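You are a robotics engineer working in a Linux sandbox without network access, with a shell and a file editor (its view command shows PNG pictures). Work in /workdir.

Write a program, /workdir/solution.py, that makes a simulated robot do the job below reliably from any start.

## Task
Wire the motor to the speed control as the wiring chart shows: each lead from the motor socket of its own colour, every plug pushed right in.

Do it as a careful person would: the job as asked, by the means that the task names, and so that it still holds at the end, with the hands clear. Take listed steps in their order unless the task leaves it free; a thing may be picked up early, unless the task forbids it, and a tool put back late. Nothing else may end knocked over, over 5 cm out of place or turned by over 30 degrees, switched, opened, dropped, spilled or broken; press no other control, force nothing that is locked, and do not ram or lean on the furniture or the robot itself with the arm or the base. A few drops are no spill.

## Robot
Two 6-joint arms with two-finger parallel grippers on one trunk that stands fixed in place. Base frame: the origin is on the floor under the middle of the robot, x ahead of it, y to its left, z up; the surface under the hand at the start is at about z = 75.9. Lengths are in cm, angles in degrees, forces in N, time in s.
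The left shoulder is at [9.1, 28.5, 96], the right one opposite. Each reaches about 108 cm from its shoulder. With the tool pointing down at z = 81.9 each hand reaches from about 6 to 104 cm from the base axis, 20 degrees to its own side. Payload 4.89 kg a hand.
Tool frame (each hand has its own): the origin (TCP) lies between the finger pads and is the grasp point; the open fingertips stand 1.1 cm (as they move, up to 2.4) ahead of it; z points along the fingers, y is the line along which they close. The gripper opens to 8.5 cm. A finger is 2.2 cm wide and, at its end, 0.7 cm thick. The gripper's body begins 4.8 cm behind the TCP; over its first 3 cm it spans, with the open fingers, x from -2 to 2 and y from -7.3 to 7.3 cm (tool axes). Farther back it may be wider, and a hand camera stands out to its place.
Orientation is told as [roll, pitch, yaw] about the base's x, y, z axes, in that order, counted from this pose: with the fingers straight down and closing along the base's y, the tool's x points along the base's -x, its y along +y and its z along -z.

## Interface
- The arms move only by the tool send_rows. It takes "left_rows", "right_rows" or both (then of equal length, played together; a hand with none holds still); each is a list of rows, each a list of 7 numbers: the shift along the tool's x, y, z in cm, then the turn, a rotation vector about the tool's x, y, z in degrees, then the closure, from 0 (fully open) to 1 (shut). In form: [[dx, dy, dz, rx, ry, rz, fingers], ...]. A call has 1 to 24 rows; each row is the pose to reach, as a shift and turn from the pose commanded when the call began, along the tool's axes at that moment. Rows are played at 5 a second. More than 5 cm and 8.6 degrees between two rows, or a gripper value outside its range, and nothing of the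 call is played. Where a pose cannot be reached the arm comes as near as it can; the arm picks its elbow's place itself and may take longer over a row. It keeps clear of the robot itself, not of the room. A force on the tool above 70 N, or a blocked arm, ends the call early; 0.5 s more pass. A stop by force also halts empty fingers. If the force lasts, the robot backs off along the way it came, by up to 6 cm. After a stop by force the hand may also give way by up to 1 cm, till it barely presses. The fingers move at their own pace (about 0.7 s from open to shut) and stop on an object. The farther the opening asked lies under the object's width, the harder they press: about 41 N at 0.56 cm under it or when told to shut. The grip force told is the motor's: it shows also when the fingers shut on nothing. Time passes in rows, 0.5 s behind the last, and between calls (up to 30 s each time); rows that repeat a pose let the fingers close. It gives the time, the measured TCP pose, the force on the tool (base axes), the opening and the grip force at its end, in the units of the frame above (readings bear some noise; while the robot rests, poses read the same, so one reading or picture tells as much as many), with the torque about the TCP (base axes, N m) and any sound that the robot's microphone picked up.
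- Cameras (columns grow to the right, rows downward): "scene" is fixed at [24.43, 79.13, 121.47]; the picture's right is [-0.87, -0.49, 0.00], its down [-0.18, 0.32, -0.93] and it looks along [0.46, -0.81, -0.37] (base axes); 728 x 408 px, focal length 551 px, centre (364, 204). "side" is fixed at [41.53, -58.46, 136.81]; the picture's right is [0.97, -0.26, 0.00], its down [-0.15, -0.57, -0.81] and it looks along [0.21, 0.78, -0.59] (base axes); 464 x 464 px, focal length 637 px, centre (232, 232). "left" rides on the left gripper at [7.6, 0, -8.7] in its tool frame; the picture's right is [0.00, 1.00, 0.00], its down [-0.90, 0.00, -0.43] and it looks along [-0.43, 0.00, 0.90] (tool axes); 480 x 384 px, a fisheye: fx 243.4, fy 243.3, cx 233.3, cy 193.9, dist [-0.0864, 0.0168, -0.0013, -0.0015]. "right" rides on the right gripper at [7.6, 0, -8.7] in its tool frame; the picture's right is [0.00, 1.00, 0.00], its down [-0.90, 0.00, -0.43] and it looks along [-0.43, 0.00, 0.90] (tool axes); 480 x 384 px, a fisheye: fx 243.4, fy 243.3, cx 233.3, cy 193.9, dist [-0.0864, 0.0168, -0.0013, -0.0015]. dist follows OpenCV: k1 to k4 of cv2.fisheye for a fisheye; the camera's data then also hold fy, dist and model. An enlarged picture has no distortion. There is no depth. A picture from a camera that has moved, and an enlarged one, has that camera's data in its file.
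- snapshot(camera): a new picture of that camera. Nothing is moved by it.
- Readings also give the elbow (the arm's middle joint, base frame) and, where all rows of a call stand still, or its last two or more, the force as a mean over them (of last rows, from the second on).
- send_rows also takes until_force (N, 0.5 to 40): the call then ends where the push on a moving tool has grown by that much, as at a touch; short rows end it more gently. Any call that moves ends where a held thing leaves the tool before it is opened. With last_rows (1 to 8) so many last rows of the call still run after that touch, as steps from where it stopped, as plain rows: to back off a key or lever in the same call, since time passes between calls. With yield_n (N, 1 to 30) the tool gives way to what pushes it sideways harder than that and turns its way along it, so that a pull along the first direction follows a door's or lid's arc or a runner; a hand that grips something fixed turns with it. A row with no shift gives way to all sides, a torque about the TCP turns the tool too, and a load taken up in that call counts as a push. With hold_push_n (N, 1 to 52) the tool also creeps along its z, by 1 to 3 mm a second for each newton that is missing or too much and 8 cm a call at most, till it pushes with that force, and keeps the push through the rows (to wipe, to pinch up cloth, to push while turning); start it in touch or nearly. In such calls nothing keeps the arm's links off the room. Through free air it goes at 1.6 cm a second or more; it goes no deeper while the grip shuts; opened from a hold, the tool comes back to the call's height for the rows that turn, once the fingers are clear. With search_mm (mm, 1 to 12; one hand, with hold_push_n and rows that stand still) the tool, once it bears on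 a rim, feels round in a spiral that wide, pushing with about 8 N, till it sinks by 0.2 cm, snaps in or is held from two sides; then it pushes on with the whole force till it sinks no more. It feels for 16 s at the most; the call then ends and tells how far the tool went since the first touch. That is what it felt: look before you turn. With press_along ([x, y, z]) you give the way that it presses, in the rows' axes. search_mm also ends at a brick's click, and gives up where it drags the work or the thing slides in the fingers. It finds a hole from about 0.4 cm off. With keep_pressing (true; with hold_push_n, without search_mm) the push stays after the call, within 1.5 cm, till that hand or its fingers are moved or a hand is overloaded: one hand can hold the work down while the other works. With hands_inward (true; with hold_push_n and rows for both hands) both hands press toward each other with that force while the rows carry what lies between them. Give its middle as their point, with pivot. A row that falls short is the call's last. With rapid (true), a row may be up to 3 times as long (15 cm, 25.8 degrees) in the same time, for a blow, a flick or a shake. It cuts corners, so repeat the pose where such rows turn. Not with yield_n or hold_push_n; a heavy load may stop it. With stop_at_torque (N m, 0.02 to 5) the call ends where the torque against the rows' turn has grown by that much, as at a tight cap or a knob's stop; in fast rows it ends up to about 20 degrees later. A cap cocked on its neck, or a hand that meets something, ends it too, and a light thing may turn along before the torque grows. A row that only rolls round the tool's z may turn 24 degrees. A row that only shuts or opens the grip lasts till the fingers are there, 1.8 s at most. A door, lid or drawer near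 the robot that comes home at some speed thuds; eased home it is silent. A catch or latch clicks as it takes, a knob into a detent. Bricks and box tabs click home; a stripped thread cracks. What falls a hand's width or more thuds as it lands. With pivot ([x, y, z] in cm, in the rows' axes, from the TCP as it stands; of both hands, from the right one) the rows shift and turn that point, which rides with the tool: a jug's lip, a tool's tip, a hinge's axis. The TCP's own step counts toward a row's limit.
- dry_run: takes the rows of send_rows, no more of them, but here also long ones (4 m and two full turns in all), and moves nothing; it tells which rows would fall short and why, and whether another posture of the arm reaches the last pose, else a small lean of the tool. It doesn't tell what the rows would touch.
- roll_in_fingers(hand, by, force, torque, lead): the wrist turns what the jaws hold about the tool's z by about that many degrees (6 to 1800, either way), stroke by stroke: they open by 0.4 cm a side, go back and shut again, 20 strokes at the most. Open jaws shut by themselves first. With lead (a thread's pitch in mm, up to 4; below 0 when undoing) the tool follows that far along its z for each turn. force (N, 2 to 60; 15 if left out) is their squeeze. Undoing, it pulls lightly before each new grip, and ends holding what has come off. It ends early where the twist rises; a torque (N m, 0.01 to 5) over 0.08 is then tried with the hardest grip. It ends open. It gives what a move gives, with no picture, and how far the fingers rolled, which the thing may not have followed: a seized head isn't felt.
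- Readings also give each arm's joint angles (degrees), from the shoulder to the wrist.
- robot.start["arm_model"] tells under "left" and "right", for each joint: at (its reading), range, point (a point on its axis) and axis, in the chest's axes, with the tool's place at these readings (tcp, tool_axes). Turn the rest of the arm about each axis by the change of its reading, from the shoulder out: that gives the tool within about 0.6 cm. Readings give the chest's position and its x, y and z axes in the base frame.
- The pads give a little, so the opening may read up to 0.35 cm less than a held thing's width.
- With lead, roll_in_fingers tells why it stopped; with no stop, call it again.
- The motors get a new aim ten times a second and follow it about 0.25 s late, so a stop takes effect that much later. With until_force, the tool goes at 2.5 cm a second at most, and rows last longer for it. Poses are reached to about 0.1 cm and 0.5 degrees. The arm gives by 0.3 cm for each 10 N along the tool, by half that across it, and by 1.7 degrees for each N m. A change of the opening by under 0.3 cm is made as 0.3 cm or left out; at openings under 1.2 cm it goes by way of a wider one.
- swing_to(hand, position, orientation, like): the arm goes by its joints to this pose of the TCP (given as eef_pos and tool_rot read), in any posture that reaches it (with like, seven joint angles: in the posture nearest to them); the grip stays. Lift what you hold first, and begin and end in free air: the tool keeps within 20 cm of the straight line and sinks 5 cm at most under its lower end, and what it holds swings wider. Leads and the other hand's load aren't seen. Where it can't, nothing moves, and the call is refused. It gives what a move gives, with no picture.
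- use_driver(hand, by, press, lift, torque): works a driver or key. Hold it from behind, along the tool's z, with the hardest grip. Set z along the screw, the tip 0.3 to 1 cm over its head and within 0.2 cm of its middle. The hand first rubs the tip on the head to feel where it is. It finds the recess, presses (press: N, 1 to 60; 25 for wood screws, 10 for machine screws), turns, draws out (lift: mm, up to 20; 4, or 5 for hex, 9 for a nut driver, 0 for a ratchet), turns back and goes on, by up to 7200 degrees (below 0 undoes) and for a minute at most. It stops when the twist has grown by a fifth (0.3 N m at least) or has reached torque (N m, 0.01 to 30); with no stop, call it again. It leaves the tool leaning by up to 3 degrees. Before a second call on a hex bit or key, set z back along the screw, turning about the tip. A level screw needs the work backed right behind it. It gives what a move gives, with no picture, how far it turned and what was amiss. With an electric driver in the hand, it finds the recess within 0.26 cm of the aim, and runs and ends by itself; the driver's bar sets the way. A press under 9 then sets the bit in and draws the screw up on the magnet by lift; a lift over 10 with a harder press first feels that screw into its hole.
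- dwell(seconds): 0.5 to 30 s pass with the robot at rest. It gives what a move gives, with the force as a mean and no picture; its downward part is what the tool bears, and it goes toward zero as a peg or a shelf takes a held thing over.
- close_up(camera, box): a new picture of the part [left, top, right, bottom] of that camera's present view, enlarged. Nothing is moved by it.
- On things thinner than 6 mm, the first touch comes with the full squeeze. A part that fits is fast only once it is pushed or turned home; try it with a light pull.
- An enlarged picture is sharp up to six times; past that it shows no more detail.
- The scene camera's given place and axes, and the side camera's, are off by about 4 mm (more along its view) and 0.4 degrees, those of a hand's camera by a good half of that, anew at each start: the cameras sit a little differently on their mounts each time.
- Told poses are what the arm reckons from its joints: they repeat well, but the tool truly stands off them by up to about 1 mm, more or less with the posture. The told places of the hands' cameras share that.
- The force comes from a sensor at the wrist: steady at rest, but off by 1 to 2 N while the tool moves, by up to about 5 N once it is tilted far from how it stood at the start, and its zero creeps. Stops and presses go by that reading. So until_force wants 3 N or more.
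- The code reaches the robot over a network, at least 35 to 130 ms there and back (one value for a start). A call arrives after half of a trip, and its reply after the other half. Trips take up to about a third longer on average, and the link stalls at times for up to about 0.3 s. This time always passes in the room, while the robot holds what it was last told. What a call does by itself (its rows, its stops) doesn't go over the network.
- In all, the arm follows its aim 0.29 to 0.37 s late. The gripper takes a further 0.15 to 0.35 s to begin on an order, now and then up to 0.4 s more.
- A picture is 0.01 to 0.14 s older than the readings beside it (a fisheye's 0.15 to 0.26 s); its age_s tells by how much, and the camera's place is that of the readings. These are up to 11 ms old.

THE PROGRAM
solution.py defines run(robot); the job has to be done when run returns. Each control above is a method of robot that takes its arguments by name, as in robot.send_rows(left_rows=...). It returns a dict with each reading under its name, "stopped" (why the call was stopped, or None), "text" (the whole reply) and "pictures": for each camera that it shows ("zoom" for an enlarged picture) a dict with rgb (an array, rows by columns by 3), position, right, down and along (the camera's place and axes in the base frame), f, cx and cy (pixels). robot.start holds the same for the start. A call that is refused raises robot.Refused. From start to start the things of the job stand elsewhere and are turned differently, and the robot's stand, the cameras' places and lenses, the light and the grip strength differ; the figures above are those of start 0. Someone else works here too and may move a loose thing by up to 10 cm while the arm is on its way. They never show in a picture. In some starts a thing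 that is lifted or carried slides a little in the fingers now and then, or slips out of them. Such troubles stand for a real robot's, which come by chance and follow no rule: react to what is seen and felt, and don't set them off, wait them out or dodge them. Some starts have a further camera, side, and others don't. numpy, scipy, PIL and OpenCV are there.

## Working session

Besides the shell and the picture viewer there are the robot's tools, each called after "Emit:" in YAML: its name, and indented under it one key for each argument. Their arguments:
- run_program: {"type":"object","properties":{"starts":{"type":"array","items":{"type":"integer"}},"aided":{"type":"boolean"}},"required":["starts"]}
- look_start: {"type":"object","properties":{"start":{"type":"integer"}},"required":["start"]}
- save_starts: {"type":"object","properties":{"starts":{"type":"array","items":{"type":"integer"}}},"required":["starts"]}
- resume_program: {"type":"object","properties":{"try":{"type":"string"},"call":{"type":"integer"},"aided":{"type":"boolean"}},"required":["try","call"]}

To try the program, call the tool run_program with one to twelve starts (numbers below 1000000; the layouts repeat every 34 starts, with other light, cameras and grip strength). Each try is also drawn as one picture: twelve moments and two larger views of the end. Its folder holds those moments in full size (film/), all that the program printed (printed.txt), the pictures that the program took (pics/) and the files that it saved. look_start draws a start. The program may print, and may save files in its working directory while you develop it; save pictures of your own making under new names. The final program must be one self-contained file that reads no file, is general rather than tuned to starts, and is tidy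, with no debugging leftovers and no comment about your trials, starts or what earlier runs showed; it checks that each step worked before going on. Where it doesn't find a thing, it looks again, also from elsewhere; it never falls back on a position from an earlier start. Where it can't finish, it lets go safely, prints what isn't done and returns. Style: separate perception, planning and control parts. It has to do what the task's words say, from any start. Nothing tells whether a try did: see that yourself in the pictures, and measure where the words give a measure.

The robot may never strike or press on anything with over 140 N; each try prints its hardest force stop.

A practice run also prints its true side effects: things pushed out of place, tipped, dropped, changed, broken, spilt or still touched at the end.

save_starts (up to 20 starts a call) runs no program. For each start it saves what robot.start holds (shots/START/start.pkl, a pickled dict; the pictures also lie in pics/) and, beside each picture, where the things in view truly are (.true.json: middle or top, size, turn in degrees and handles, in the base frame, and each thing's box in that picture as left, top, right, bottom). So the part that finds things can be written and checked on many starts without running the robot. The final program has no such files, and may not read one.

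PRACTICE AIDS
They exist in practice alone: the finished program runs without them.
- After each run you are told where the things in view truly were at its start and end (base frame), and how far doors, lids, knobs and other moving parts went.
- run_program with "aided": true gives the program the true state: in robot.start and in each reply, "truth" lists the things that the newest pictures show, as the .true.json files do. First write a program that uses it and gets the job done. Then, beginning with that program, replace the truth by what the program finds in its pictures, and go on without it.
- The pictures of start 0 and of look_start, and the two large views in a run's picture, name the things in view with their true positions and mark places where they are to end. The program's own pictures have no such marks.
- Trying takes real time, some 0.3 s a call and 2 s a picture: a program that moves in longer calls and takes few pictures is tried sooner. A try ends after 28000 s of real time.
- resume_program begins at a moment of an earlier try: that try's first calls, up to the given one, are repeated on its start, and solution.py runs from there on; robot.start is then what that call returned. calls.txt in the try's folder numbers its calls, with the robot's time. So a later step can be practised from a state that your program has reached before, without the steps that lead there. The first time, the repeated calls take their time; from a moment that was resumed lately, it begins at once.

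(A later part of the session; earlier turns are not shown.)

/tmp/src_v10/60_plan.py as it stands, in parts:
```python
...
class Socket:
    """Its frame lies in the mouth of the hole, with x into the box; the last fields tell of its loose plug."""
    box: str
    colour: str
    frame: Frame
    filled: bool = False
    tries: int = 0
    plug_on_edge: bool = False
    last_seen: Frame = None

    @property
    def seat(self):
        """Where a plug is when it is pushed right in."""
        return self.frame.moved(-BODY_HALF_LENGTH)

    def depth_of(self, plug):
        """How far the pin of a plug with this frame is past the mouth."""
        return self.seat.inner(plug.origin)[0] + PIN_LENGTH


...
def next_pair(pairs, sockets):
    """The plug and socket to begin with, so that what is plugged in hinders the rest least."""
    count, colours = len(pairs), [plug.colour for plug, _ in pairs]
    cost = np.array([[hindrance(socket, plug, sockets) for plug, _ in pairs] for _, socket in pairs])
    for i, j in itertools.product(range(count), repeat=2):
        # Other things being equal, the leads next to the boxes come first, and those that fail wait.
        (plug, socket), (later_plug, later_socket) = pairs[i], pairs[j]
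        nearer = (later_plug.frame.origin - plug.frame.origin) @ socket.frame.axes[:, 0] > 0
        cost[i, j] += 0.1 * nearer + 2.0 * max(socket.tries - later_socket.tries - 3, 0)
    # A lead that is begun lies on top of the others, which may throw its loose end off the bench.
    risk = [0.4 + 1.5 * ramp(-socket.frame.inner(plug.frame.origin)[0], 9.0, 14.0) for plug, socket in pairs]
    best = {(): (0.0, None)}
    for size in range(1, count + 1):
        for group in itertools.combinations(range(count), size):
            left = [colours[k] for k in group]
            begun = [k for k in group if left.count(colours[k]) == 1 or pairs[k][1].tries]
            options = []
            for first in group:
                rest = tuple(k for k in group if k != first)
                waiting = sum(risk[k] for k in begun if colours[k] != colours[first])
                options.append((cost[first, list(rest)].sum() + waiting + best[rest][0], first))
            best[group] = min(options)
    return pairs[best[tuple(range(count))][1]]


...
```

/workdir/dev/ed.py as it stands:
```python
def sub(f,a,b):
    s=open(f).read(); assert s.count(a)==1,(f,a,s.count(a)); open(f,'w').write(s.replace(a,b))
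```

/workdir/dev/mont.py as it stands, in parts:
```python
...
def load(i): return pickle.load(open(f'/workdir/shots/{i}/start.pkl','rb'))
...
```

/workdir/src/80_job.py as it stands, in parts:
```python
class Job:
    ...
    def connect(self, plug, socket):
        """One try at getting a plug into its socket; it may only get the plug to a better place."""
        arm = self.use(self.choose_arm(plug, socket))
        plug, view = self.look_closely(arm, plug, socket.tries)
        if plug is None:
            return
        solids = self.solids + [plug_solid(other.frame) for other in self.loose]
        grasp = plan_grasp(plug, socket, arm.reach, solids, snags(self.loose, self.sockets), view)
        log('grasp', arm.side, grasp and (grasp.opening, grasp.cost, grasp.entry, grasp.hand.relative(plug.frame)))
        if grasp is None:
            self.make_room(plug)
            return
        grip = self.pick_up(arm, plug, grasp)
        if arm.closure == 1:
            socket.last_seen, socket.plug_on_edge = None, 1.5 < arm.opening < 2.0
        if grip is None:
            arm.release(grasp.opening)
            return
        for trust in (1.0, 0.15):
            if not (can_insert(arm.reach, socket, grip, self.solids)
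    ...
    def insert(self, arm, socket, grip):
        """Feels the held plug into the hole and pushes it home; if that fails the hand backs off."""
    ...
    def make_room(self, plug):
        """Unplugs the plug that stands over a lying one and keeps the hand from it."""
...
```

View /workdir/v/a.png

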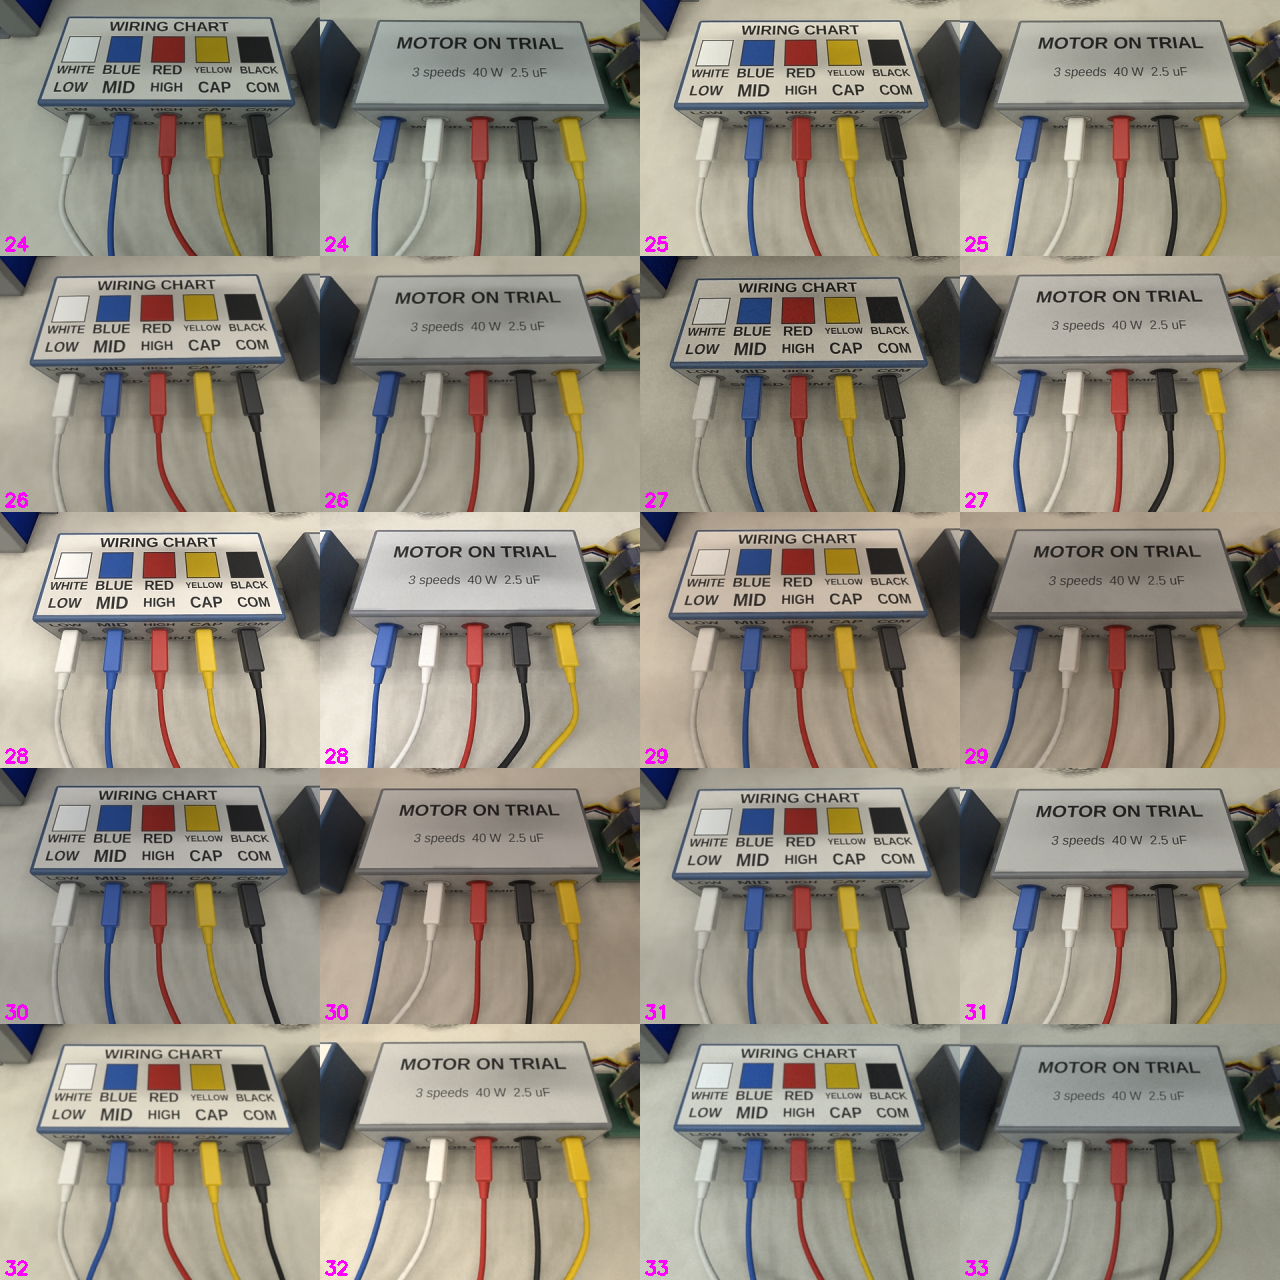

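Emit:
run_program:
  starts: [100018,238027,306065,419758,510030,604450,686872,755567,850017,918007,986002,34011]

```text
start 100018: the program ran to its end; ended at 614 s after 306 calls; force stops 0; side effects: none; picture: runs/039_start100018/film.png
truly, at the start (base frame, cm): yellow patch lead middle [71.4, -13.0, 76.2]; yellow plug middle [70.6, 7.5, 76.5], turned 70.0 degrees; yellow plug middle [72.1, -33.5, 76.5], turned -84.0 degrees; white patch lead middle [80.1, -1.4, 76.3]; white plug middle [84.4, 18.6, 76.5], turned 104.0 degrees; white plug middle [73.9, -20.9, 76.6], turned -110.0 degrees; black patch lead middle [76.7, -17.5, 76.2]; black plug middle [77.1, 3.0, 76.5], turned 100.0 degrees; black plug middle [78.2, -37.8, 76.5], turned -86.0 degrees; blue patch lead middle [80.9, -10.5, 76.3]; blue plug middle [79.8, 10.0, 76.6], turned 96.0 degrees; blue plug middle [81.6, -30.9, 76.5], turned -67.0 degrees; red patch lead middle [83.7, -17.9, 76.2]; red plug middle [84.8, 2.5, 76.5], turned 93.0 degrees; red plug middle [82.6, -38.4, 76.5], turned -98.0 degrees
truly, at the end (base frame, cm): yellow patch lead middle [77.6, -17.2, 78.8]; yellow plug middle [86.2, -4.1, 79.9], turned 2.0 degrees; yellow plug middle [86.2, -30.7, 79.9], turned 2.0 degrees; white patch lead middle [77.8, -6.6, 78.0]; white plug middle [86.2, 6.7, 79.9], turned 63.0 degrees; white plug middle [86.2, -19.9, 79.9], turned 107.0 degrees; black patch lead middle [76.6, -17.7, 77.9]; black plug middle [86.2, -7.7, 79.9], turned -141.0 degrees; black plug middle [86.2, -27.1, 79.9], turned 98.0 degrees; blue patch lead middle [77.0, -7.7, 78.2]; blue plug middle [86.2, 3.1, 79.9], turned 90.0 degrees; blue plug middle [86.2, -16.3, 79.9], turned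 74.0 degrees; red patch lead middle [77.1, -12.9, 77.8]; red plug middle [86.2, -0.5, 79.9], turned -92.0 degrees; red plug middle [86.2, -23.5, 79.9], turned 23.0 degrees
truly, parts that move: meter switch turns from 0 (shut) to 90 (open) degrees: 0 at the start, 0 to 0 on the way, 0 at the end; red mains switch turns from 0 (shut) to 90 (open) degrees: 0 at the start, 0 to 0 on the way, 0 at the end

start 238027: the program ran to its end; ended at 695 s after 332 calls; force stops 0; side effects: none; picture: runs/039_start238027/film.png
truly, at the start (base frame, cm): yellow patch lead middle [71.9, -5.4, 76.2]; yellow plug middle [71.6, 15.1, 76.5], turned 69.0 degrees; yellow plug middle [72.2, -25.9, 76.5], turned -84.0 degrees; white patch lead middle [74.7, 7.4, 76.2]; white plug middle [74.8, 27.9, 76.5], turned 74.0 degrees; white plug middle [74.4, -13.1, 76.5], turned -95.0 degrees; black patch lead middle [78.4, 6.2, 76.2]; black plug middle [78.1, 26.7, 76.5], turned 80.0 degrees; black plug middle [78.6, -14.3, 76.5], turned -87.0 degrees; blue patch lead middle [81.4, 4.6, 76.2]; blue plug middle [81.1, 25.1, 76.5], turned 118.0 degrees; blue plug middle [81.7, -15.9, 76.5], turned -104.0 degrees; red patch lead middle [86.0, 0.3, 76.2]; red plug middle [85.2, 20.8, 76.5], turned 98.0 degrees; red plug middle [86.9, -20.2, 76.5], turned -94.0 degrees
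truly, at the end (base frame, cm): yellow patch lead middle [77.7, -2.0, 78.9]; yellow plug middle [86.2, 10.9, 79.9], turned 78.0 degrees; yellow plug middle [86.2, -15.7, 79.9], turned -25.0 degrees; white patch lead middle [77.8, 8.4, 78.5]; white plug middle [86.2, 21.7, 79.9], turned 19.0 degrees; white plug middle [86.2, -4.9, 79.9], turned -171.0 degrees; black patch lead middle [77.2, 0.0, 77.9]; black plug middle [86.2, 7.3, 79.9], turned -49.0 degrees; black plug middle [86.2, -12.1, 79.9], turned -90.0 degrees; blue patch lead middle [77.0, 7.0, 77.7]; blue plug middle [86.2, 18.1, 79.9], turned 90.0 degrees; blue plug middle [86.2, -1.3, 79.9], turned -49.0 degrees; red patch lead middle [77.5, 2.4, 77.7]; red plug middle [86.2, 14.5, 79.9], turned -105.0 degrees; red plug middle [86.2, -8.5, 79.9], turned -29.0 degrees
truly, parts that move: meter switch turns from 0 (shut) to 90 (open) degrees: 0 at the start, 0 to 0 on the way, 0 at the end; red mains switch turns from 0 (shut) to 90 (open) degrees: 0 at the start, 0 to 0 on the way, 0 at the end

start 306065: the program ran to its end; ended at 701 s after 344 calls; force stops 0; side effects: none; picture: runs/039_start306065/film.png
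truly, at the start (base frame, cm): yellow patch lead middle [66.5, 6.1, 76.2]; yellow plug middle [66.7, 26.6, 76.5], turned 68.0 degrees; yellow plug middle [66.2, -14.4, 76.5], turned -86.0 degrees; white patch lead middle [69.7, 1.4, 76.2]; white plug middle [70.0, 21.9, 76.5], turned 73.0 degrees; white plug middle [69.2, -19.1, 76.5], turned -95.0 degrees; black patch lead middle [73.0, -7.3, 76.2]; black plug middle [74.9, 13.1, 76.5], turned 74.0 degrees; black plug middle [70.9, -27.7, 76.5], turned -93.0 degrees; blue patch lead middle [75.8, 1.1, 76.2]; blue plug middle [75.8, 21.6, 76.5], turned 117.0 degrees; blue plug middle [75.9, -19.4, 76.5], turned -104.0 degrees; red patch lead middle [81.0, -6.5, 76.2]; red plug middle [79.6, 13.9, 76.5], turned 99.0 degrees; red plug middle [82.5, -27.0, 76.5], turned -77.0 degrees
truly, at the end (base frame, cm): yellow patch lead middle [72.6, -7.1, 78.9]; yellow plug middle [81.2, 5.9, 79.9], turned -76.0 degrees; yellow plug middle [81.2, -20.7, 79.9], turned -60.0 degrees; white patch lead middle [72.7, 3.4, 78.8]; white plug middle [81.2, 16.7, 79.9], turned -68.0 degrees; white plug middle [81.2, -9.9, 79.9], turned 87.0 degrees; black patch lead middle [71.4, -7.4, 77.9]; black plug middle [81.1, 2.3, 79.9], turned 107.0 degrees; black plug middle [81.2, -17.1, 79.9], turned -106.0 degrees; blue patch lead middle [71.4, 3.5, 77.8]; blue plug middle [81.2, 13.1, 79.9], turned -91.0 degrees; blue plug middle [81.2, -6.3, 79.9], turned 144.0 degrees; red patch lead middle [71.8, -2.4, 77.9]; red plug middle [81.2, 9.5, 79.9], turned -91.0 degrees; red plug middle [81.2, -13.5, 79.9], turned -61.0 degrees
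truly, parts that move: meter switch turns from 0 (shut) to 90 (open) degrees: 0 at the start, 0 to 0 on the way, 0 at the end; red mains switch turns from 0 (shut) to 90 (open) degrees: 0 at the start, 0 to 0 on the way, 0 at the end

start 419758: the program ran to its end; ended at 580 s after 268 calls; force stops 0; side effects: none; picture: runs/039_start419758/film.png
truly, at the start (base frame, cm): yellow patch lead middle [76.1, -6.9, 76.3]; yellow plug middle [71.3, 12.8, 76.5], turned 117.0 degrees; yellow plug middle [80.9, -26.7, 76.5], turned -111.0 degrees; white patch lead middle [73.7, 5.8, 76.2]; white plug middle [73.4, 26.3, 76.5], turned 56.0 degrees; white plug middle [74.3, -14.6, 76.5], turned -119.0 degrees; black patch lead middle [78.5, 2.9, 76.3]; black plug middle [78.9, 23.4, 76.5], turned -144.0 degrees; black plug middle [77.4, -17.5, 76.6], turned -97.0 degrees; blue patch lead middle [86.1, 9.6, 76.2]; blue plug middle [85.1, 30.1, 76.5], turned 117.0 degrees; blue plug middle [86.7, -10.8, 76.5], turned -102.0 degrees; red patch lead middle [84.9, 0.1, 76.2]; red plug middle [84.4, 20.6, 76.5], turned 107.0 degrees; red plug middle [86.0, -20.4, 76.5], turned -97.0 degrees
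truly, at the end (base frame, cm): yellow patch lead middle [77.8, -2.2, 78.2]; yellow plug middle [86.2, 10.9, 79.9], turned 132.0 degrees; yellow plug middle [86.2, -15.7, 79.9], turned -106.0 degrees; white patch lead middle [77.6, 8.4, 78.7]; white plug middle [86.2, 21.7, 79.9], turned -136.0 degrees; white plug middle [86.2, -4.9, 79.9], turned 113.0 degrees; black patch lead middle [77.2, -0.7, 77.7]; black plug middle [86.2, 7.3, 79.9], turned -74.0 degrees; black plug middle [86.2, -12.1, 79.9], turned -85.0 degrees; blue patch lead middle [76.9, 7.5, 78.0]; blue plug middle [86.2, 18.1, 79.9], turned 102.0 degrees; blue plug middle [86.2, -1.3, 79.9], turned 108.0 degrees; red patch lead middle [77.0, 2.4, 77.9]; red plug middle [86.2, 14.5, 79.9], turned 144.0 degrees; red plug middle [86.2, -8.5, 79.9], turned -133.0 degrees
truly, parts that move: meter switch turns from 0 (shut) to 90 (open) degrees: 0 at the start, 0 to 0 on the way, 0 at the end; red mains switch turns from 0 (shut) to 90 (open) degrees: 0 at the start, 0 to 0 on the way, 0 at the end

start 510030: the program ran to its end; ended at 566 s after 260 calls; force stops 0; side effects: none; picture: runs/039_start510030/film.png
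truly, at the start (base frame, cm): yellow patch lead middle [72.4, 0.2, 76.2]; yellow plug middle [72.1, 20.8, 76.5], turned 18.0 degrees; yellow plug middle [72.1, -20.3, 76.5], turned -61.0 degrees; white patch lead middle [74.9, 13.1, 76.2]; white plug middle [72.0, 33.3, 76.5], turned 75.0 degrees; white plug middle [76.3, -7.4, 76.5], turned -97.0 degrees; black patch lead middle [79.0, -3.4, 76.3]; black plug middle [74.7, 16.3, 76.9], turned -178.0 degrees; black plug middle [79.0, -23.8, 76.5], turned -81.0 degrees; blue patch lead middle [79.0, 5.5, 76.3]; blue plug middle [77.4, 25.9, 76.5], turned 112.0 degrees; blue plug middle [83.0, -14.4, 76.6], turned -72.0 degrees; red patch lead middle [85.5, -4.3, 76.2]; red plug middle [86.0, 16.2, 76.5], turned 94.0 degrees; red plug middle [85.1, -24.7, 76.5], turned -97.0 degrees
truly, at the end (base frame, cm): yellow patch lead middle [77.6, -2.2, 78.8]; yellow plug middle [86.2, 10.9, 79.9], turned 18.0 degrees; yellow plug middle [86.2, -15.7, 79.9], turned 7.0 degrees; white patch lead middle [77.8, 8.6, 78.6]; white plug middle [86.2, 21.7, 79.9], turned -78.0 degrees; white plug middle [86.2, -4.9, 79.9], turned 41.0 degrees; black patch lead middle [76.3, -2.9, 77.8]; black plug middle [86.2, 7.3, 79.9], turned -96.0 degrees; black plug middle [86.2, -12.1, 79.9], turned 32.0 degrees; blue patch lead middle [76.3, 8.1, 77.8]; blue plug middle [86.2, 18.1, 79.9], turned -92.0 degrees; blue plug middle [86.2, -1.3, 79.9], turned 104.0 degrees; red patch lead middle [76.9, 2.9, 77.7]; red plug middle [86.2, 14.5, 79.9], turned -60.0 degrees; red plug middle [86.2, -8.5, 79.9], turned 88.0 degrees
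truly, parts that move: meter switch turns from 0 (shut) to 90 (open) degrees: 0 at the start, 0 to 0 on the way, 0 at the end

start 604450: the program ran to its end; ended at 473 s after 218 calls; force stops 0; side effects: none; picture: runs/039_start604450/film.png
truly, at the start (base frame, cm): yellow patch lead middle [66.7, 3.7, 76.2]; yellow plug middle [66.7, 24.2, 76.5], turned 68.0 degrees; yellow plug middle [66.7, -16.8, 76.5], turned -85.0 degrees; white patch lead middle [71.1, 7.2, 76.3]; white plug middle [74.0, 27.5, 76.6], turned 78.0 degrees; white plug middle [70.2, -13.2, 76.5], turned 176.0 degrees; black patch lead middle [74.4, 0.5, 76.2]; black plug middle [74.6, 20.9, 76.5], turned 61.0 degrees; black plug middle [73.6, -19.8, 76.5], turned -101.0 degrees; blue patch lead middle [73.1, 17.0, 76.3]; blue plug middle [67.7, 36.8, 76.5], turned 134.0 degrees; blue plug middle [77.2, -3.0, 76.5], turned -83.0 degrees; red patch lead middle [78.8, 4.1, 76.2]; red plug middle [80.3, 24.6, 76.5], turned 91.0 degrees; red plug middle [77.2, -16.3, 76.5], turned -90.0 degrees
truly, at the end (base frame, cm): yellow patch lead middle [72.6, 2.8, 78.6]; yellow plug middle [81.2, 15.9, 79.9], turned -60.0 degrees; yellow plug middle [81.2, -10.7, 79.9], turned 119.0 degrees; white patch lead middle [72.7, 13.5, 78.3]; white plug middle [81.2, 26.7, 79.9], turned 50.0 degrees; white plug middle [81.2, 0.1, 79.9], turned 153.0 degrees; black patch lead middle [71.4, 2.0, 77.7]; black plug middle [81.2, 12.3, 79.9], turned 104.0 degrees; black plug middle [81.2, -7.1, 79.9], turned 102.0 degrees; blue patch lead middle [72.2, 14.4, 77.8]; blue plug middle [81.2, 23.1, 79.9], turned -105.0 degrees; blue plug middle [81.2, 3.7, 79.9], turned -55.0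 degrees; red patch lead middle [72.1, 7.2, 77.7]; red plug middle [81.2, 19.5, 79.9], turned -91.0 degrees; red plug middle [81.2, -3.5, 79.9], turned -67.0 degrees
truly, parts that move: meter switch turns from 0 (shut) to 90 (open) degrees: 0 at the start, 0 to 0 on the way, 0 at the end; red mains switch turns from 0 (shut) to 90 (open) degrees: 0 at the start, 0 to 0 on the way, 0 at the end

start 686872: the program ran to its end; ended at 629 s after 321 calls; force stops 0; side effects: none; picture: runs/039_start686872/film.png
truly, at the start (base frame, cm): yellow patch lead middle [37.2, -50.0, 76.3]; yellow plug middle [48.6, -33.2, 76.5], turned 51.0 degrees; yellow plug middle [25.6, -66.7, 76.5], turned -61.0 degrees; white patch lead middle [49.6, -39.2, 76.2]; white plug middle [64.4, -25.0, 76.5], turned -61.0 degrees; white plug middle [34.1, -52.5, 76.6], turned -145.0 degrees; black patch lead middle [41.4, -42.6, 76.2]; black plug middle [57.1, -29.6, 76.5], turned 27.0 degrees; black plug middle [26.1, -56.1, 76.5], turned -146.0 degrees; blue patch lead middle [50.3, -43.8, 76.2]; blue plug middle [64.6, -29.1, 76.5], turned 73.0 degrees; blue plug middle [36.0, -58.5, 76.5], turned -149.0 degrees; red patch lead middle [49.1, -51.6, 76.2]; red plug middle [63.8, -37.2, 76.5], turned 10.0 degrees; red plug middle [34.5, -65.9, 76.5], turned -170.0 degrees; hand brush middle [29.0, -120.9, 99.9], turned -131.0 degrees
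truly, at the end (base frame, cm): yellow patch lead middle [42.8, -46.1, 77.8]; yellow plug middle [58.0, -42.6, 79.9], turned 144.0 degrees; yellow plug middle [39.3, -61.4, 79.9], turned -119.0 degrees; white patch lead middle [50.1, -38.8, 78.2]; white plug middle [65.7, -35.0, 79.9], turned 7.0 degrees; white plug middle [46.9, -53.8, 79.9], turned 5.0 degrees; black patch lead middle [41.9, -46.1, 78.0]; black plug middle [55.5, -45.2, 79.9], turned 5.0 degrees; black plug middle [41.8, -58.9, 79.9], turned 67.0 degrees; blue patch lead middle [49.3, -39.5, 77.6]; blue plug middle [63.1, -37.5, 79.9], turned 45.0 degrees; blue plug middle [49.4, -51.3, 79.9], turned -22.0 degrees; red patch lead middle [47.1, -43.5, 78.0]; red plug middle [60.6, -40.1, 79.9], turned -138.0 degrees; red plug middle [44.3, -56.3, 79.9], turned -144.0 degrees
truly, parts that move: meter switch turns from 0 (shut) to 90 (open) degrees: 0 at the start, 0 to 0 on the way, 0 at the end; red mains switch turns from 0 (shut) to 90 (open) degrees: 0 at the start, 0 to 0 on the way, 0 at the end

start 755567: the program ran to its end; ended at 609 s after 309 calls; force stops 0; side effects: none; picture: runs/039_start755567/film.png
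truly, at the start (base frame, cm): yellow patch lead middle [48.5, 30.9, 76.2]; yellow plug middle [33.4, 44.8, 76.5], turned 116.0 degrees; yellow plug middle [63.5, 17.0, 76.5], turned -38.0 degrees; white patch lead middle [47.1, 37.9, 76.2]; white plug middle [32.6, 52.3, 76.5], turned 119.0 degrees; white plug middle [61.6, 23.3, 76.5], turned -49.0 degrees; black patch lead middle [51.7, 38.6, 76.2]; black plug middle [37.1, 53.1, 76.5], turned 125.0 degrees; black plug middle [66.1, 24.1, 76.5], turned -43.0 degrees; blue patch lead middle [50.6, 43.8, 76.2]; blue plug middle [36.1, 58.3, 76.5], turned 160.0 degrees; blue plug middle [65.1, 29.3, 76.5], turned -57.0 degrees; red patch lead middle [55.9, 44.1, 76.2]; red plug middle [42.0, 59.1, 76.5], turned 139.0 degrees; red plug middle [70.0, 29.1, 76.5], turned -53.0 degrees; meter switch middle [62.0, 67.6, 78.2], turned to 0.0 degrees (shut 0.0, open 90.0)
truly, at the end (base frame, cm): yellow patch lead middle [52.9, 35.7, 78.7]; yellow plug middle [49.7, 51.0, 79.9], turned -42.0 degrees; yellow plug middle [68.5, 32.2, 79.9], turned 106.0 degrees; white patch lead middle [46.2, 42.8, 78.6]; white plug middle [42.1, 58.6, 79.9], turned 135.0 degrees; white plug middle [60.9, 39.8, 79.9], turned -58.0 degrees; black patch lead middle [51.8, 35.1, 77.9]; black plug middle [52.2, 48.4, 79.9], turned -61.0 degrees; black plug middle [66.0, 34.7, 79.9], turned -45.0 degrees; blue patch lead middle [44.5, 42.2, 77.7]; blue plug middle [44.6, 56.1, 79.9], turned 174.0 degrees; blue plug middle [58.3, 42.3, 79.9], turned 140.0 degrees; red patch lead middle [48.8, 38.7, 77.8]; red plug middle [47.2, 53.5, 79.9], turned -63.0 degrees; red plug middle [63.4, 37.3, 79.9], turned 137.0 degrees
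truly, parts that move: meter switch turns from 0 (shut) to 90 (open) degrees: 0 at the start, 0 to 0 on the way, 0 at the end; red mains switch turns from 0 (shut) to 90 (open) degrees: 0 at the start, 0 to 0 on the way, 0 at the end

start 850017: the program ran to its end; ended at 670 s after 335 calls; force stops 0; side effects: none; picture: runs/039_start850017/film.png
truly, at the start (base frame, cm): yellow patch lead middle [72.6, -18.4, 76.2]; yellow plug middle [66.9, 1.0, 76.5], turned 112.0 degrees; yellow plug middle [79.4, -37.7, 76.5], turned -58.0 degrees; white patch lead middle [70.6, 2.2, 76.3]; white plug middle [73.1, 22.6, 76.5], turned -38.0 degrees; white plug middle [67.1, -18.0, 76.6], turned -102.0 degrees; black patch lead middle [73.1, -12.8, 76.3]; black plug middle [73.2, 7.7, 76.5], turned 44.0 degrees; black plug middle [74.2, -33.1, 76.5], turned -81.0 degrees; blue patch lead middle [77.8, 0.1, 76.2]; blue plug middle [80.0, 20.5, 76.5], turned 113.0 degrees; blue plug middle [77.1, -20.3, 76.5], turned -136.0 degrees; red patch lead middle [78.4, -8.6, 76.3]; red plug middle [77.4, 11.9, 76.6], turned 96.0 degrees; red plug middle [78.5, -29.1, 76.5], turned -80.0 degrees
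truly, at the end (base frame, cm): yellow patch lead middle [72.9, -12.3, 77.7]; yellow plug middle [81.2, 0.9, 79.9], turned 124.0 degrees; yellow plug middle [81.2, -25.7, 79.9], turned -158.0 degrees; white patch lead middle [73.4, -2.5, 77.7]; white plug middle [81.2, 11.7, 79.9], turned -148.0 degrees; white plug middle [81.2, -14.9, 79.9], turned 89.0 degrees; black patch lead middle [72.6, -12.6, 77.7]; black plug middle [81.2, -2.7, 79.9], turned -21.0 degrees; black plug middle [81.2, -22.1, 79.9], turned -80.0 degrees; blue patch lead middle [71.8, -0.1, 77.7]; blue plug middle [81.2, 8.1, 79.9], turned -94.0 degrees; blue plug middle [81.2, -11.3, 79.9], turned 98.0 degrees; red patch lead middle [73.0, -8.8, 78.2]; red plug middle [81.2, 4.5, 79.9], turned 97.0 degrees; red plug middle [81.2, -18.5, 79.9], turned 8.0 degrees
truly, parts that move: meter switch turns from 0 (shut) to 90 (open) degrees: 0 at the start, 0 to 0 on the way, 0 at the end; red mains switch turns from 0 (shut) to 90 (open) degrees: 0 at the start, 0 to 0 on the way, 0 at the end

start 918007: the program ran to its end; ended at 697 s after 337 calls; force stops 0; side effects: none; picture: runs/039_start918007/film.png
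truly, at the start (base frame, cm): yellow patch lead middle [71.2, -0.8, 76.2]; yellow plug middle [71.7, 19.7, 76.5], turned 67.0 degrees; yellow plug middle [70.6, -21.3, 76.5], turned -87.0 degrees; white patch lead middle [79.5, 11.1, 76.3]; white plug middle [84.4, 30.9, 76.5], turned 52.0 degrees; white plug middle [74.9, -8.9, 76.5], turned -111.0 degrees; black patch lead middle [77.3, -4.5, 76.4]; black plug middle [79.6, 15.9, 76.6], turned 81.0 degrees; black plug middle [77.5, -24.8, 76.5], turned -71.0 degrees; blue patch lead middle [78.2, 4.0, 76.2]; blue plug middle [76.2, 24.3, 76.5], turned 123.0 degrees; blue plug middle [81.1, -16.3, 76.5], turned -85.0 degrees; red patch lead middle [84.9, 3.1, 76.2]; red plug middle [86.3, 23.5, 76.5], turned 88.0 degrees; red plug middle [85.3, -17.4, 76.5], turned -106.0 degrees
truly, at the end (base frame, cm): yellow patch lead middle [77.7, -7.2, 78.6]; yellow plug middle [86.2, 5.9, 79.9], turned 121.0 degrees; yellow plug middle [86.2, -20.7, 79.9], turned -126.0 degrees; white patch lead middle [77.9, 3.4, 77.9]; white plug middle [86.2, 16.7, 79.9], turned -31.0 degrees; white plug middle [86.2, -9.9, 79.9], turned -137.0 degrees; black patch lead middle [76.3, -7.5, 77.8]; black plug middle [86.2, 2.3, 79.9], turned -114.0 degrees; black plug middle [86.2, -17.1, 79.9], turned 11.0 degrees; blue patch lead middle [77.5, 5.3, 78.2]; blue plug middle [86.2, 13.0, 79.9], turned 160.0 degrees; blue plug middle [86.2, -6.3, 79.9], turned 96.0 degrees; red patch lead middle [82.6, 2.1, 78.4]; red plug middle [86.2, 9.5, 79.9], turned -86.0 degrees; red plug middle [86.2, -13.5, 79.9], turned -91.0 degrees
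truly, parts that move: meter switch turns from 0 (shut) to 90 (open) degrees: 0 at the start, 0 to 0 on the way, 0 at the end

start 986002: the program ran to its end; ended at 552 s after 261 calls; force stops 0; side effects: none; picture: runs/039_start986002/film.png
truly, at the start (base frame, cm): yellow patch lead middle [62.2, 10.3, 76.2]; yellow plug middle [62.0, 30.8, 76.5], turned 69.0 degrees; yellow plug middle [62.4, -10.2, 76.5], turned -85.0 degrees; white patch lead middle [67.0, 22.0, 76.2]; white plug middle [67.9, 42.3, 76.5], turned 66.0 degrees; white plug middle [65.9, 1.8, 76.5], turned -114.0 degrees; black patch lead middle [67.2, 14.2, 76.3]; black plug middle [65.8, 34.6, 76.5], turned 117.0 degrees; black plug middle [67.7, -6.3, 76.5], turned -107.0 degrees; blue patch lead middle [75.9, 21.5, 76.2]; blue plug middle [75.0, 42.0, 76.5], turned 118.0 degrees; blue plug middle [76.7, 1.0, 76.5], turned -93.0 degrees; red patch lead middle [74.8, 10.6, 76.2]; red plug middle [73.8, 31.1, 76.5], turned 99.0 degrees; red plug middle [76.0, -9.9, 76.5], turned -93.0 degrees; meter switch middle [96.6, 19.0, 78.2], turned to 0.0 degrees (shut 0.0, open 90.0)
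truly, at the end (base frame, cm): yellow patch lead middle [67.6, 2.9, 79.0]; yellow plug middle [76.2, 15.9, 79.9], turned 95.0 degrees; yellow plug middle [76.2, -10.7, 79.9], turned -30.0 degrees; white patch lead middle [68.1, 14.3, 78.7]; white plug middle [76.2, 26.7, 79.9], turned 105.0 degrees; white plug middle [76.2, 0.1, 79.9], turned -90.0 degrees; black patch lead middle [67.5, 4.8, 78.5]; black plug middle [76.2, 12.3, 79.9], turned 54.0 degrees; black plug middle [76.2, -7.1, 79.9], turned 90.0 degrees; blue patch lead middle [67.1, 11.1, 77.8]; blue plug middle [76.2, 23.1, 79.9], turned 143.0 degrees; blue plug middle [76.2, 3.7, 79.9], turned 138.0 degrees; red patch lead middle [67.6, 8.1, 77.5]; red plug middle [76.2, 19.5, 79.9], turned 14.0 degrees; red plug middle [76.2, -3.5, 79.9], turned -90.0 degrees
truly, parts that move: meter switch turns from 0 (shut) to 90 (open) degrees: 0 at the start, 0 to 0 on the way, 0 at the end; red mains switch turns from 0 (shut) to 90 (open) degrees: 0 at the start, 0 to 0 on the way, 0 at the end

start 34011: the program ran to its end; ended at 531 s after 243 calls; force stops 0; side effects: none; picture: runs/039_start34011/film.png
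truly, at the start (base frame, cm): yellow patch lead middle [67.3, -15.9, 76.2]; yellow plug middle [66.3, 4.5, 76.5], turned 71.0 degrees; yellow plug middle [68.3, -36.4, 76.5], turned -85.0 degrees; white patch lead middle [69.7, -8.0, 76.2]; white plug middle [70.3, 12.5, 76.5], turned 72.0 degrees; white plug middle [69.0, -28.5, 76.5], turned -89.0 degrees; black patch lead middle [73.0, -11.4, 76.2]; black plug middle [73.6, 9.1, 76.5], turned 78.0 degrees; black plug middle [72.3, -31.9, 76.5], turned -89.0 degrees; blue patch lead middle [77.2, 5.5, 76.2]; blue plug middle [73.4, 25.6, 76.5], turned 120.0 degrees; blue plug middle [81.6, -14.5, 76.5], turned -117.0 degrees; red patch lead middle [78.9, -11.3, 76.3]; red plug middle [79.5, 9.0, 76.5], turned 86.0 degrees; red plug middle [80.6, -31.3, 76.5], turned -118.0 degrees
truly, at the end (base frame, cm): yellow patch lead middle [72.6, -12.2, 78.7]; yellow plug middle [81.2, 0.9, 79.9], turned 170.0 degrees; yellow plug middle [81.2, -25.7, 79.9], turned -56.0 degrees; white patch lead middle [72.7, -1.7, 78.6]; white plug middle [81.2, 11.7, 79.9], turned 115.0 degrees; white plug middle [81.2, -14.9, 79.9], turned -104.0 degrees; black patch lead middle [71.3, -12.4, 77.8]; black plug middle [81.2, -2.7, 79.9], turned -157.0 degrees; black plug middle [81.2, -22.1, 79.9], turned -119.0 degrees; blue patch lead middle [71.4, -1.1, 77.6]; blue plug middle [81.2, 8.1, 79.9], turned 128.0 degrees; blue plug middle [81.2, -11.3, 79.9], turned -86.0 degrees; red patch lead middle [71.8, -7.2, 78.0]; red plug middle [81.2, 4.5, 79.9], turned 90.0 degrees; red plug middle [81.2, -18.5, 79.9], turned 91.0 degrees
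truly, parts that move: meter switch turns from 0 (shut) to 90 (open) degrees: 0 at the start, 0 to 0 on the way, 0 at the end; red mains switch turns from 0 (shut) to 90 (open) degrees: 0 at the start, 0 to 0 on the way, 0 at the end
```

```bash
cd /workdir; cat runs/039*/printed.txt; rm -f v/a.png && python3 - <<'EOF'
import glob,cv2,numpy as np
ims=[]
for d in sorted(glob.glob('runs/039*')):
    F=sorted(glob.glob(f'{d}/pics/*_zoom.png'))[-2:]
    for f in F:
        im=cv2.imread(f); im=cv2.resize(im,(256,256),interpolation=cv2.INTER_AREA)[::-1,::-1].copy()
        cv2.putText(im,d.split('start')[1],(4,250),0,0.5,(255,0,255),1); ims.append(im)
cv2.imwrite('v/a.png',np.vstack([np.hstack(ims[i:i+6]) for i in range(0,24,6)]))
EOF
```

```text
(no output)
```

View /workdir/v/a.png

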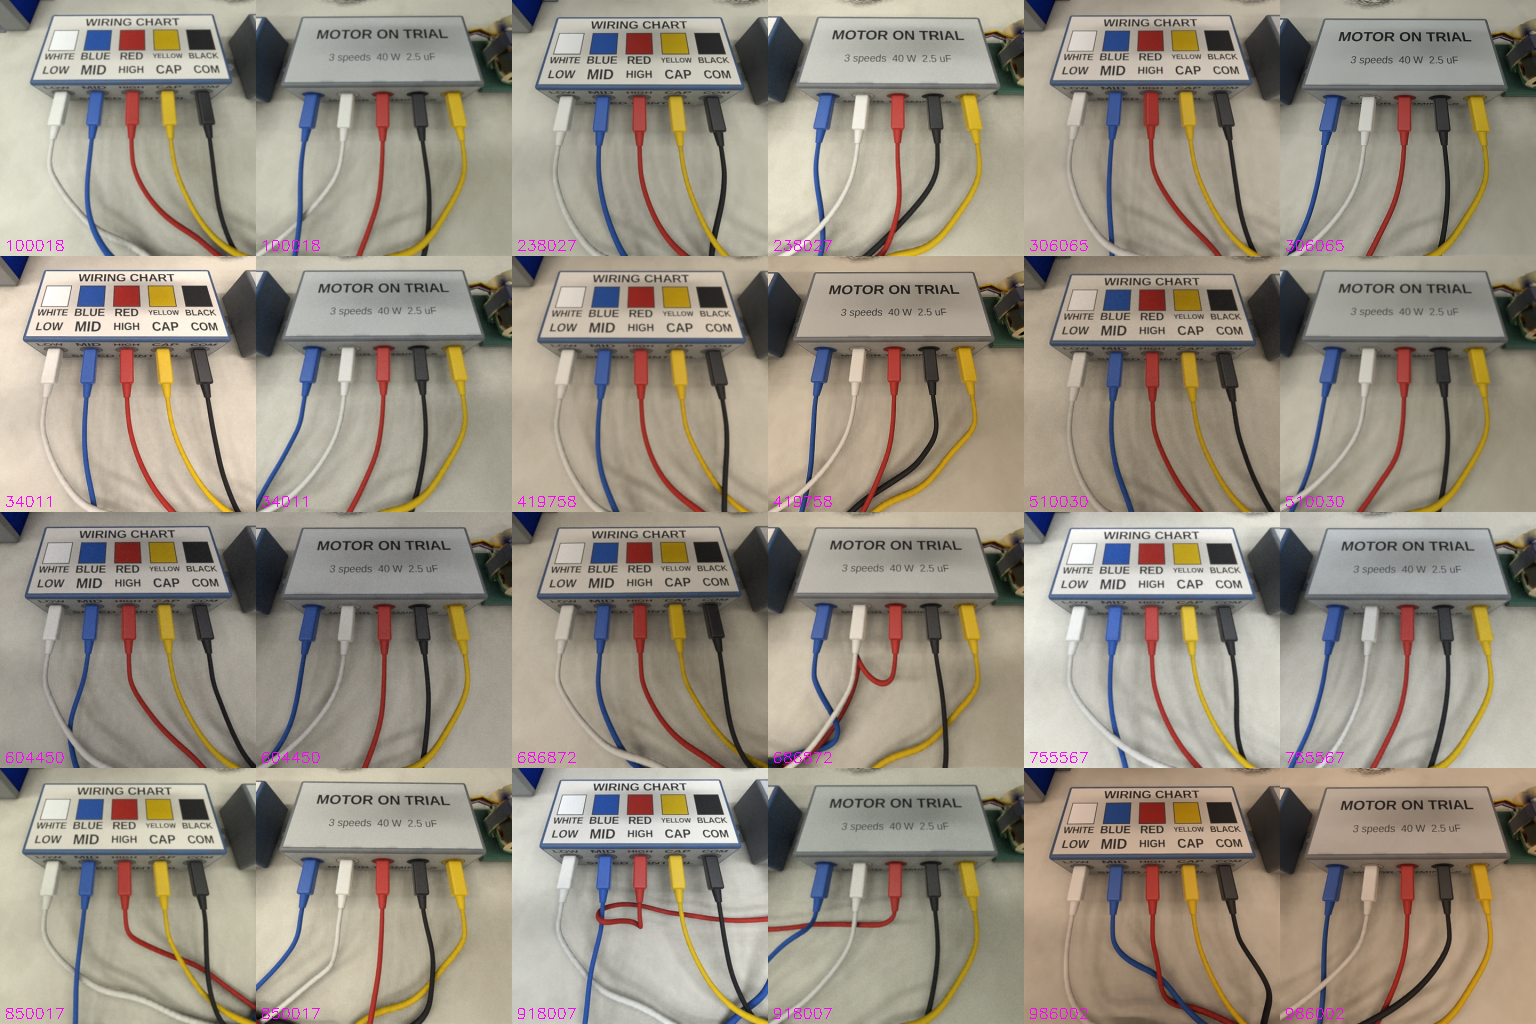

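```bash
cd /workdir && rm -f v/a.png && python3 - <<'EOF'
import glob,cv2,json,numpy as np
def downs(d):
    out=[];prev=False
    for f in sorted(glob.glob(f'{d}/pics/*_zoom.json')):
        j=json.load(open(f)); j=j.get('camera',j); z=j['position'][2]
        is_=abs(z-99.9)<0.5 and abs(j['along'][2]+0.9)<0.02
        if is_ and not prev: out.append(f[:-5]+'.png')
        prev=is_
    return out
for d in sorted(glob.glob('runs/03[89]*')): print(d.split('start')[1],len(downs(d))-1,end=' | ')
ims=[]
for d in ('runs/039_start306065','runs/039_start238027'):
    F=downs(d)[1:]
    for f in F:
        im=cv2.resize(cv2.imread(f),(180,180),interpolation=cv2.INTER_AREA); cv2.putText(im,f.split('/')[-1][:3],(2,14),0,0.5,(255,0,255),1); ims.append(im)
    while len(ims)%8: ims.append(ims[0]*0)
cv2.imwrite('v/a.png',np.vstack([np.hstack(ims[i:i+8]) for i in range(0,len(ims),8)]))
EOF
```

```text
24 19 | 25 13 | 26 12 | 27 18 | 28 14 | 29 12 | 30 12 | 31 17 | 32 11 | 33 14 | 100018 19 | 238027 19 | 306065 19 | 34011 12 | 419758 14 | 510030 12 | 604450 11 | 686872 16 | 755567 14 | 850017 16 | 918007 15 | 986002 13 | 
```

View /workdir/v/a.png

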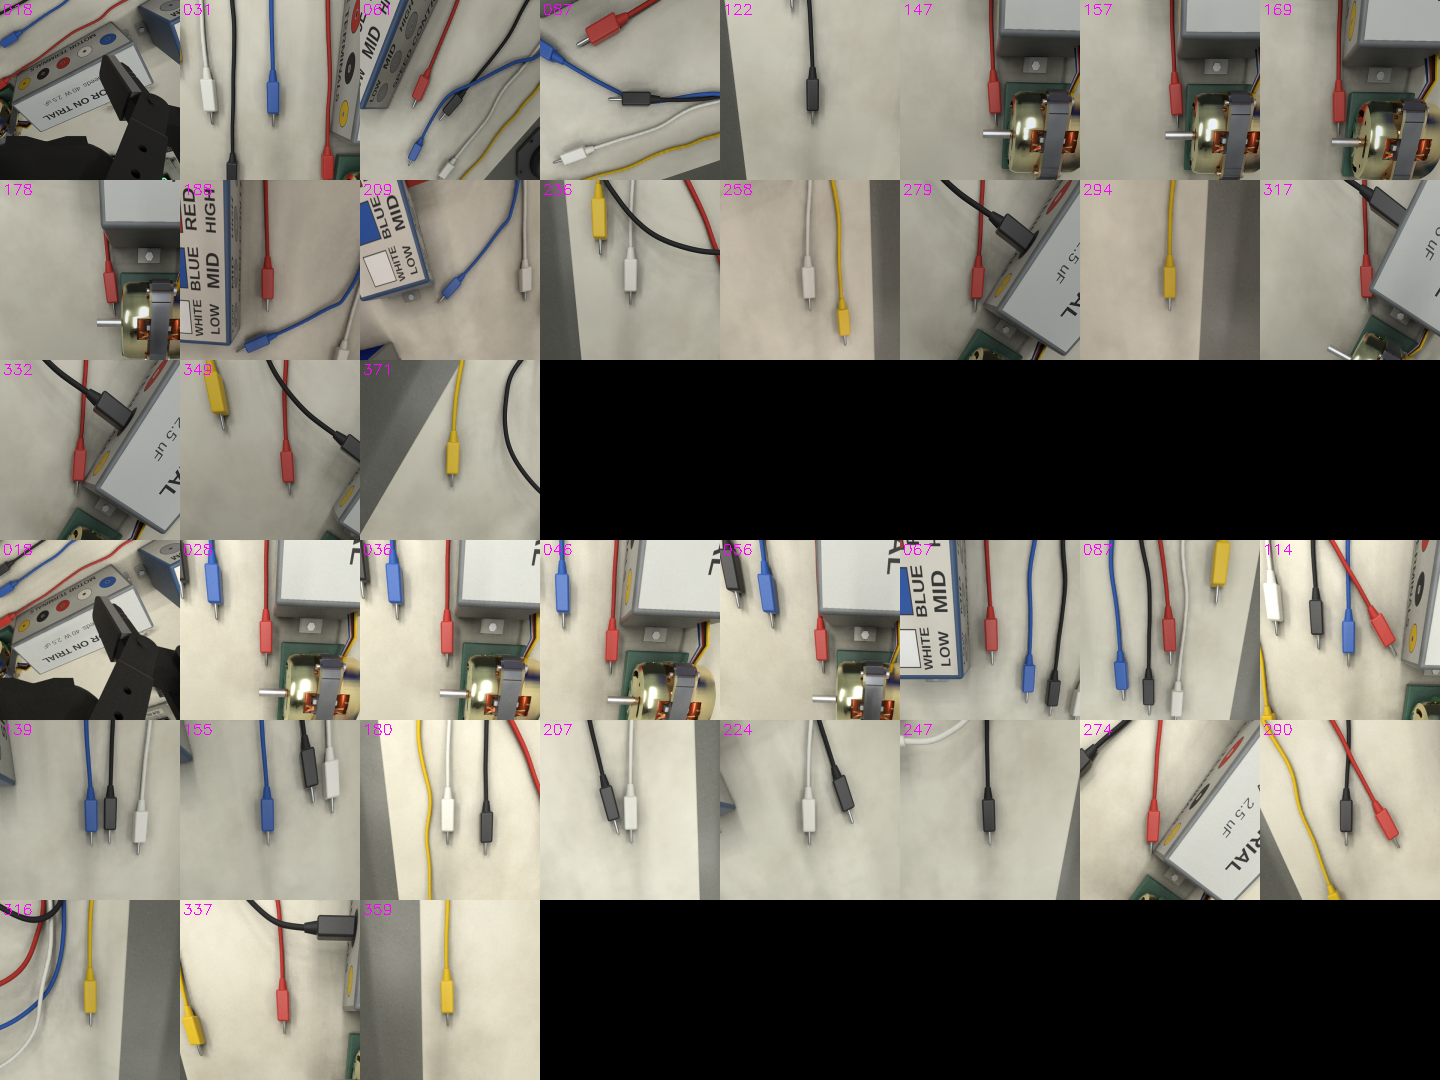

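```bash
cd /workdir && cp solution.py /tmp/solution_v10_clean.py; rm -f v/a.png && python3 - <<'EOF'
import glob,cv2,json,numpy as np
def downs(d):
    out=[];prev=False
    for f in sorted(glob.glob(f'{d}/pics/*_zoom.json')):
        j=json.load(open(f)); j=j.get('camera',j); z=j['position'][2]
        is_=abs(z-99.9)<0.5 and abs(j['along'][2]+0.9)<0.02
        if is_ and not prev: out.append(f[:-5]+'.png')
        prev=is_
    return out
ims=[]
for d in ('runs/039_start100018','runs/038_start31'):
    F=downs(d)[2:]
    for f in F:
        im=cv2.resize(cv2.imread(f),(160,160),interpolation=cv2.INTER_AREA); cv2.putText(im,f.split('/')[-1][:3],(2,14),0,0.5,(255,0,255),1); ims.append(im)
    while len(ims)%9: ims.append(ims[0]*0)
cv2.imwrite('v/a.png',np.vstack([np.hstack(ims[i:i+9]) for i in range(0,len(ims),9)]))
EOF
```

```text
(no output)
```

View /workdir/v/a.png

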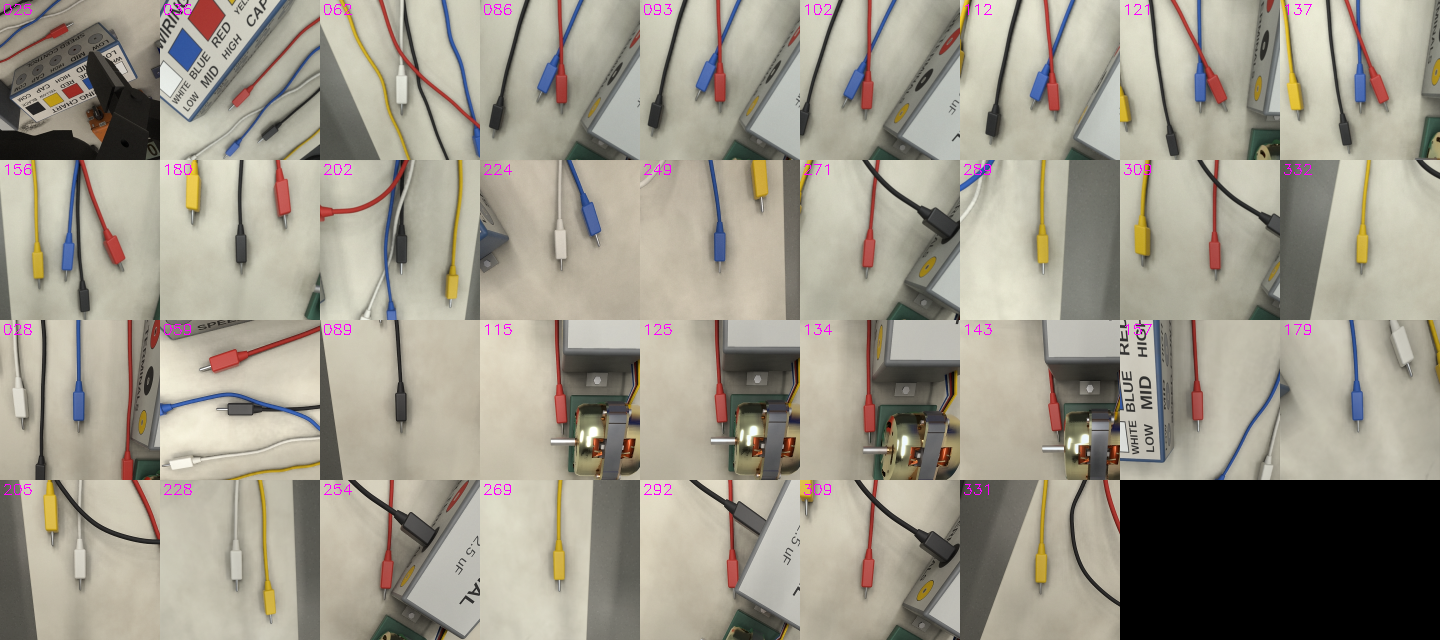

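```bash
cd /workdir && grep -cE "grasp \w+ None" runs/0{23,33,36,37}*/log.txt | grep -v ":0"; python3 - <<'EOF'
import sys; sys.path.insert(0,'dev')
from ed import sub
sub('src/60_plan.py','''    plug_on_edge: bool = False
''','''    plug_on_edge: bool = False
    hemmed_in: bool = False
''')
sub('src/60_plan.py','''        cost[i, j] += 0.1 * nearer + 2.0 * max(socket.tries - later_socket.tries - 3, 0)
''','''        cost[i, j] += 0.1 * nearer + 2.0 * max(socket.tries - later_socket.tries - 3, 0)
        # A plug that no grasp gets at waits for its neighbours to go, and for its other end to draw it out.
        frees = colours[i] == colours[j] or np.linalg.norm(later_plug.frame.origin - plug.frame.origin) < 5
        cost[i, j] += 10 * (socket.hemmed_in and frees)
''')
sub('src/80_job.py','''        if grasp is None:
            self.make_room(plug)
''','''        socket.hemmed_in = grasp is None
        if socket.hemmed_in:
            self.make_room(plug)
''')
EOF
python3 dev/build.py dev/log.py
```

```text
runs/023_start75/log.txt:1
```

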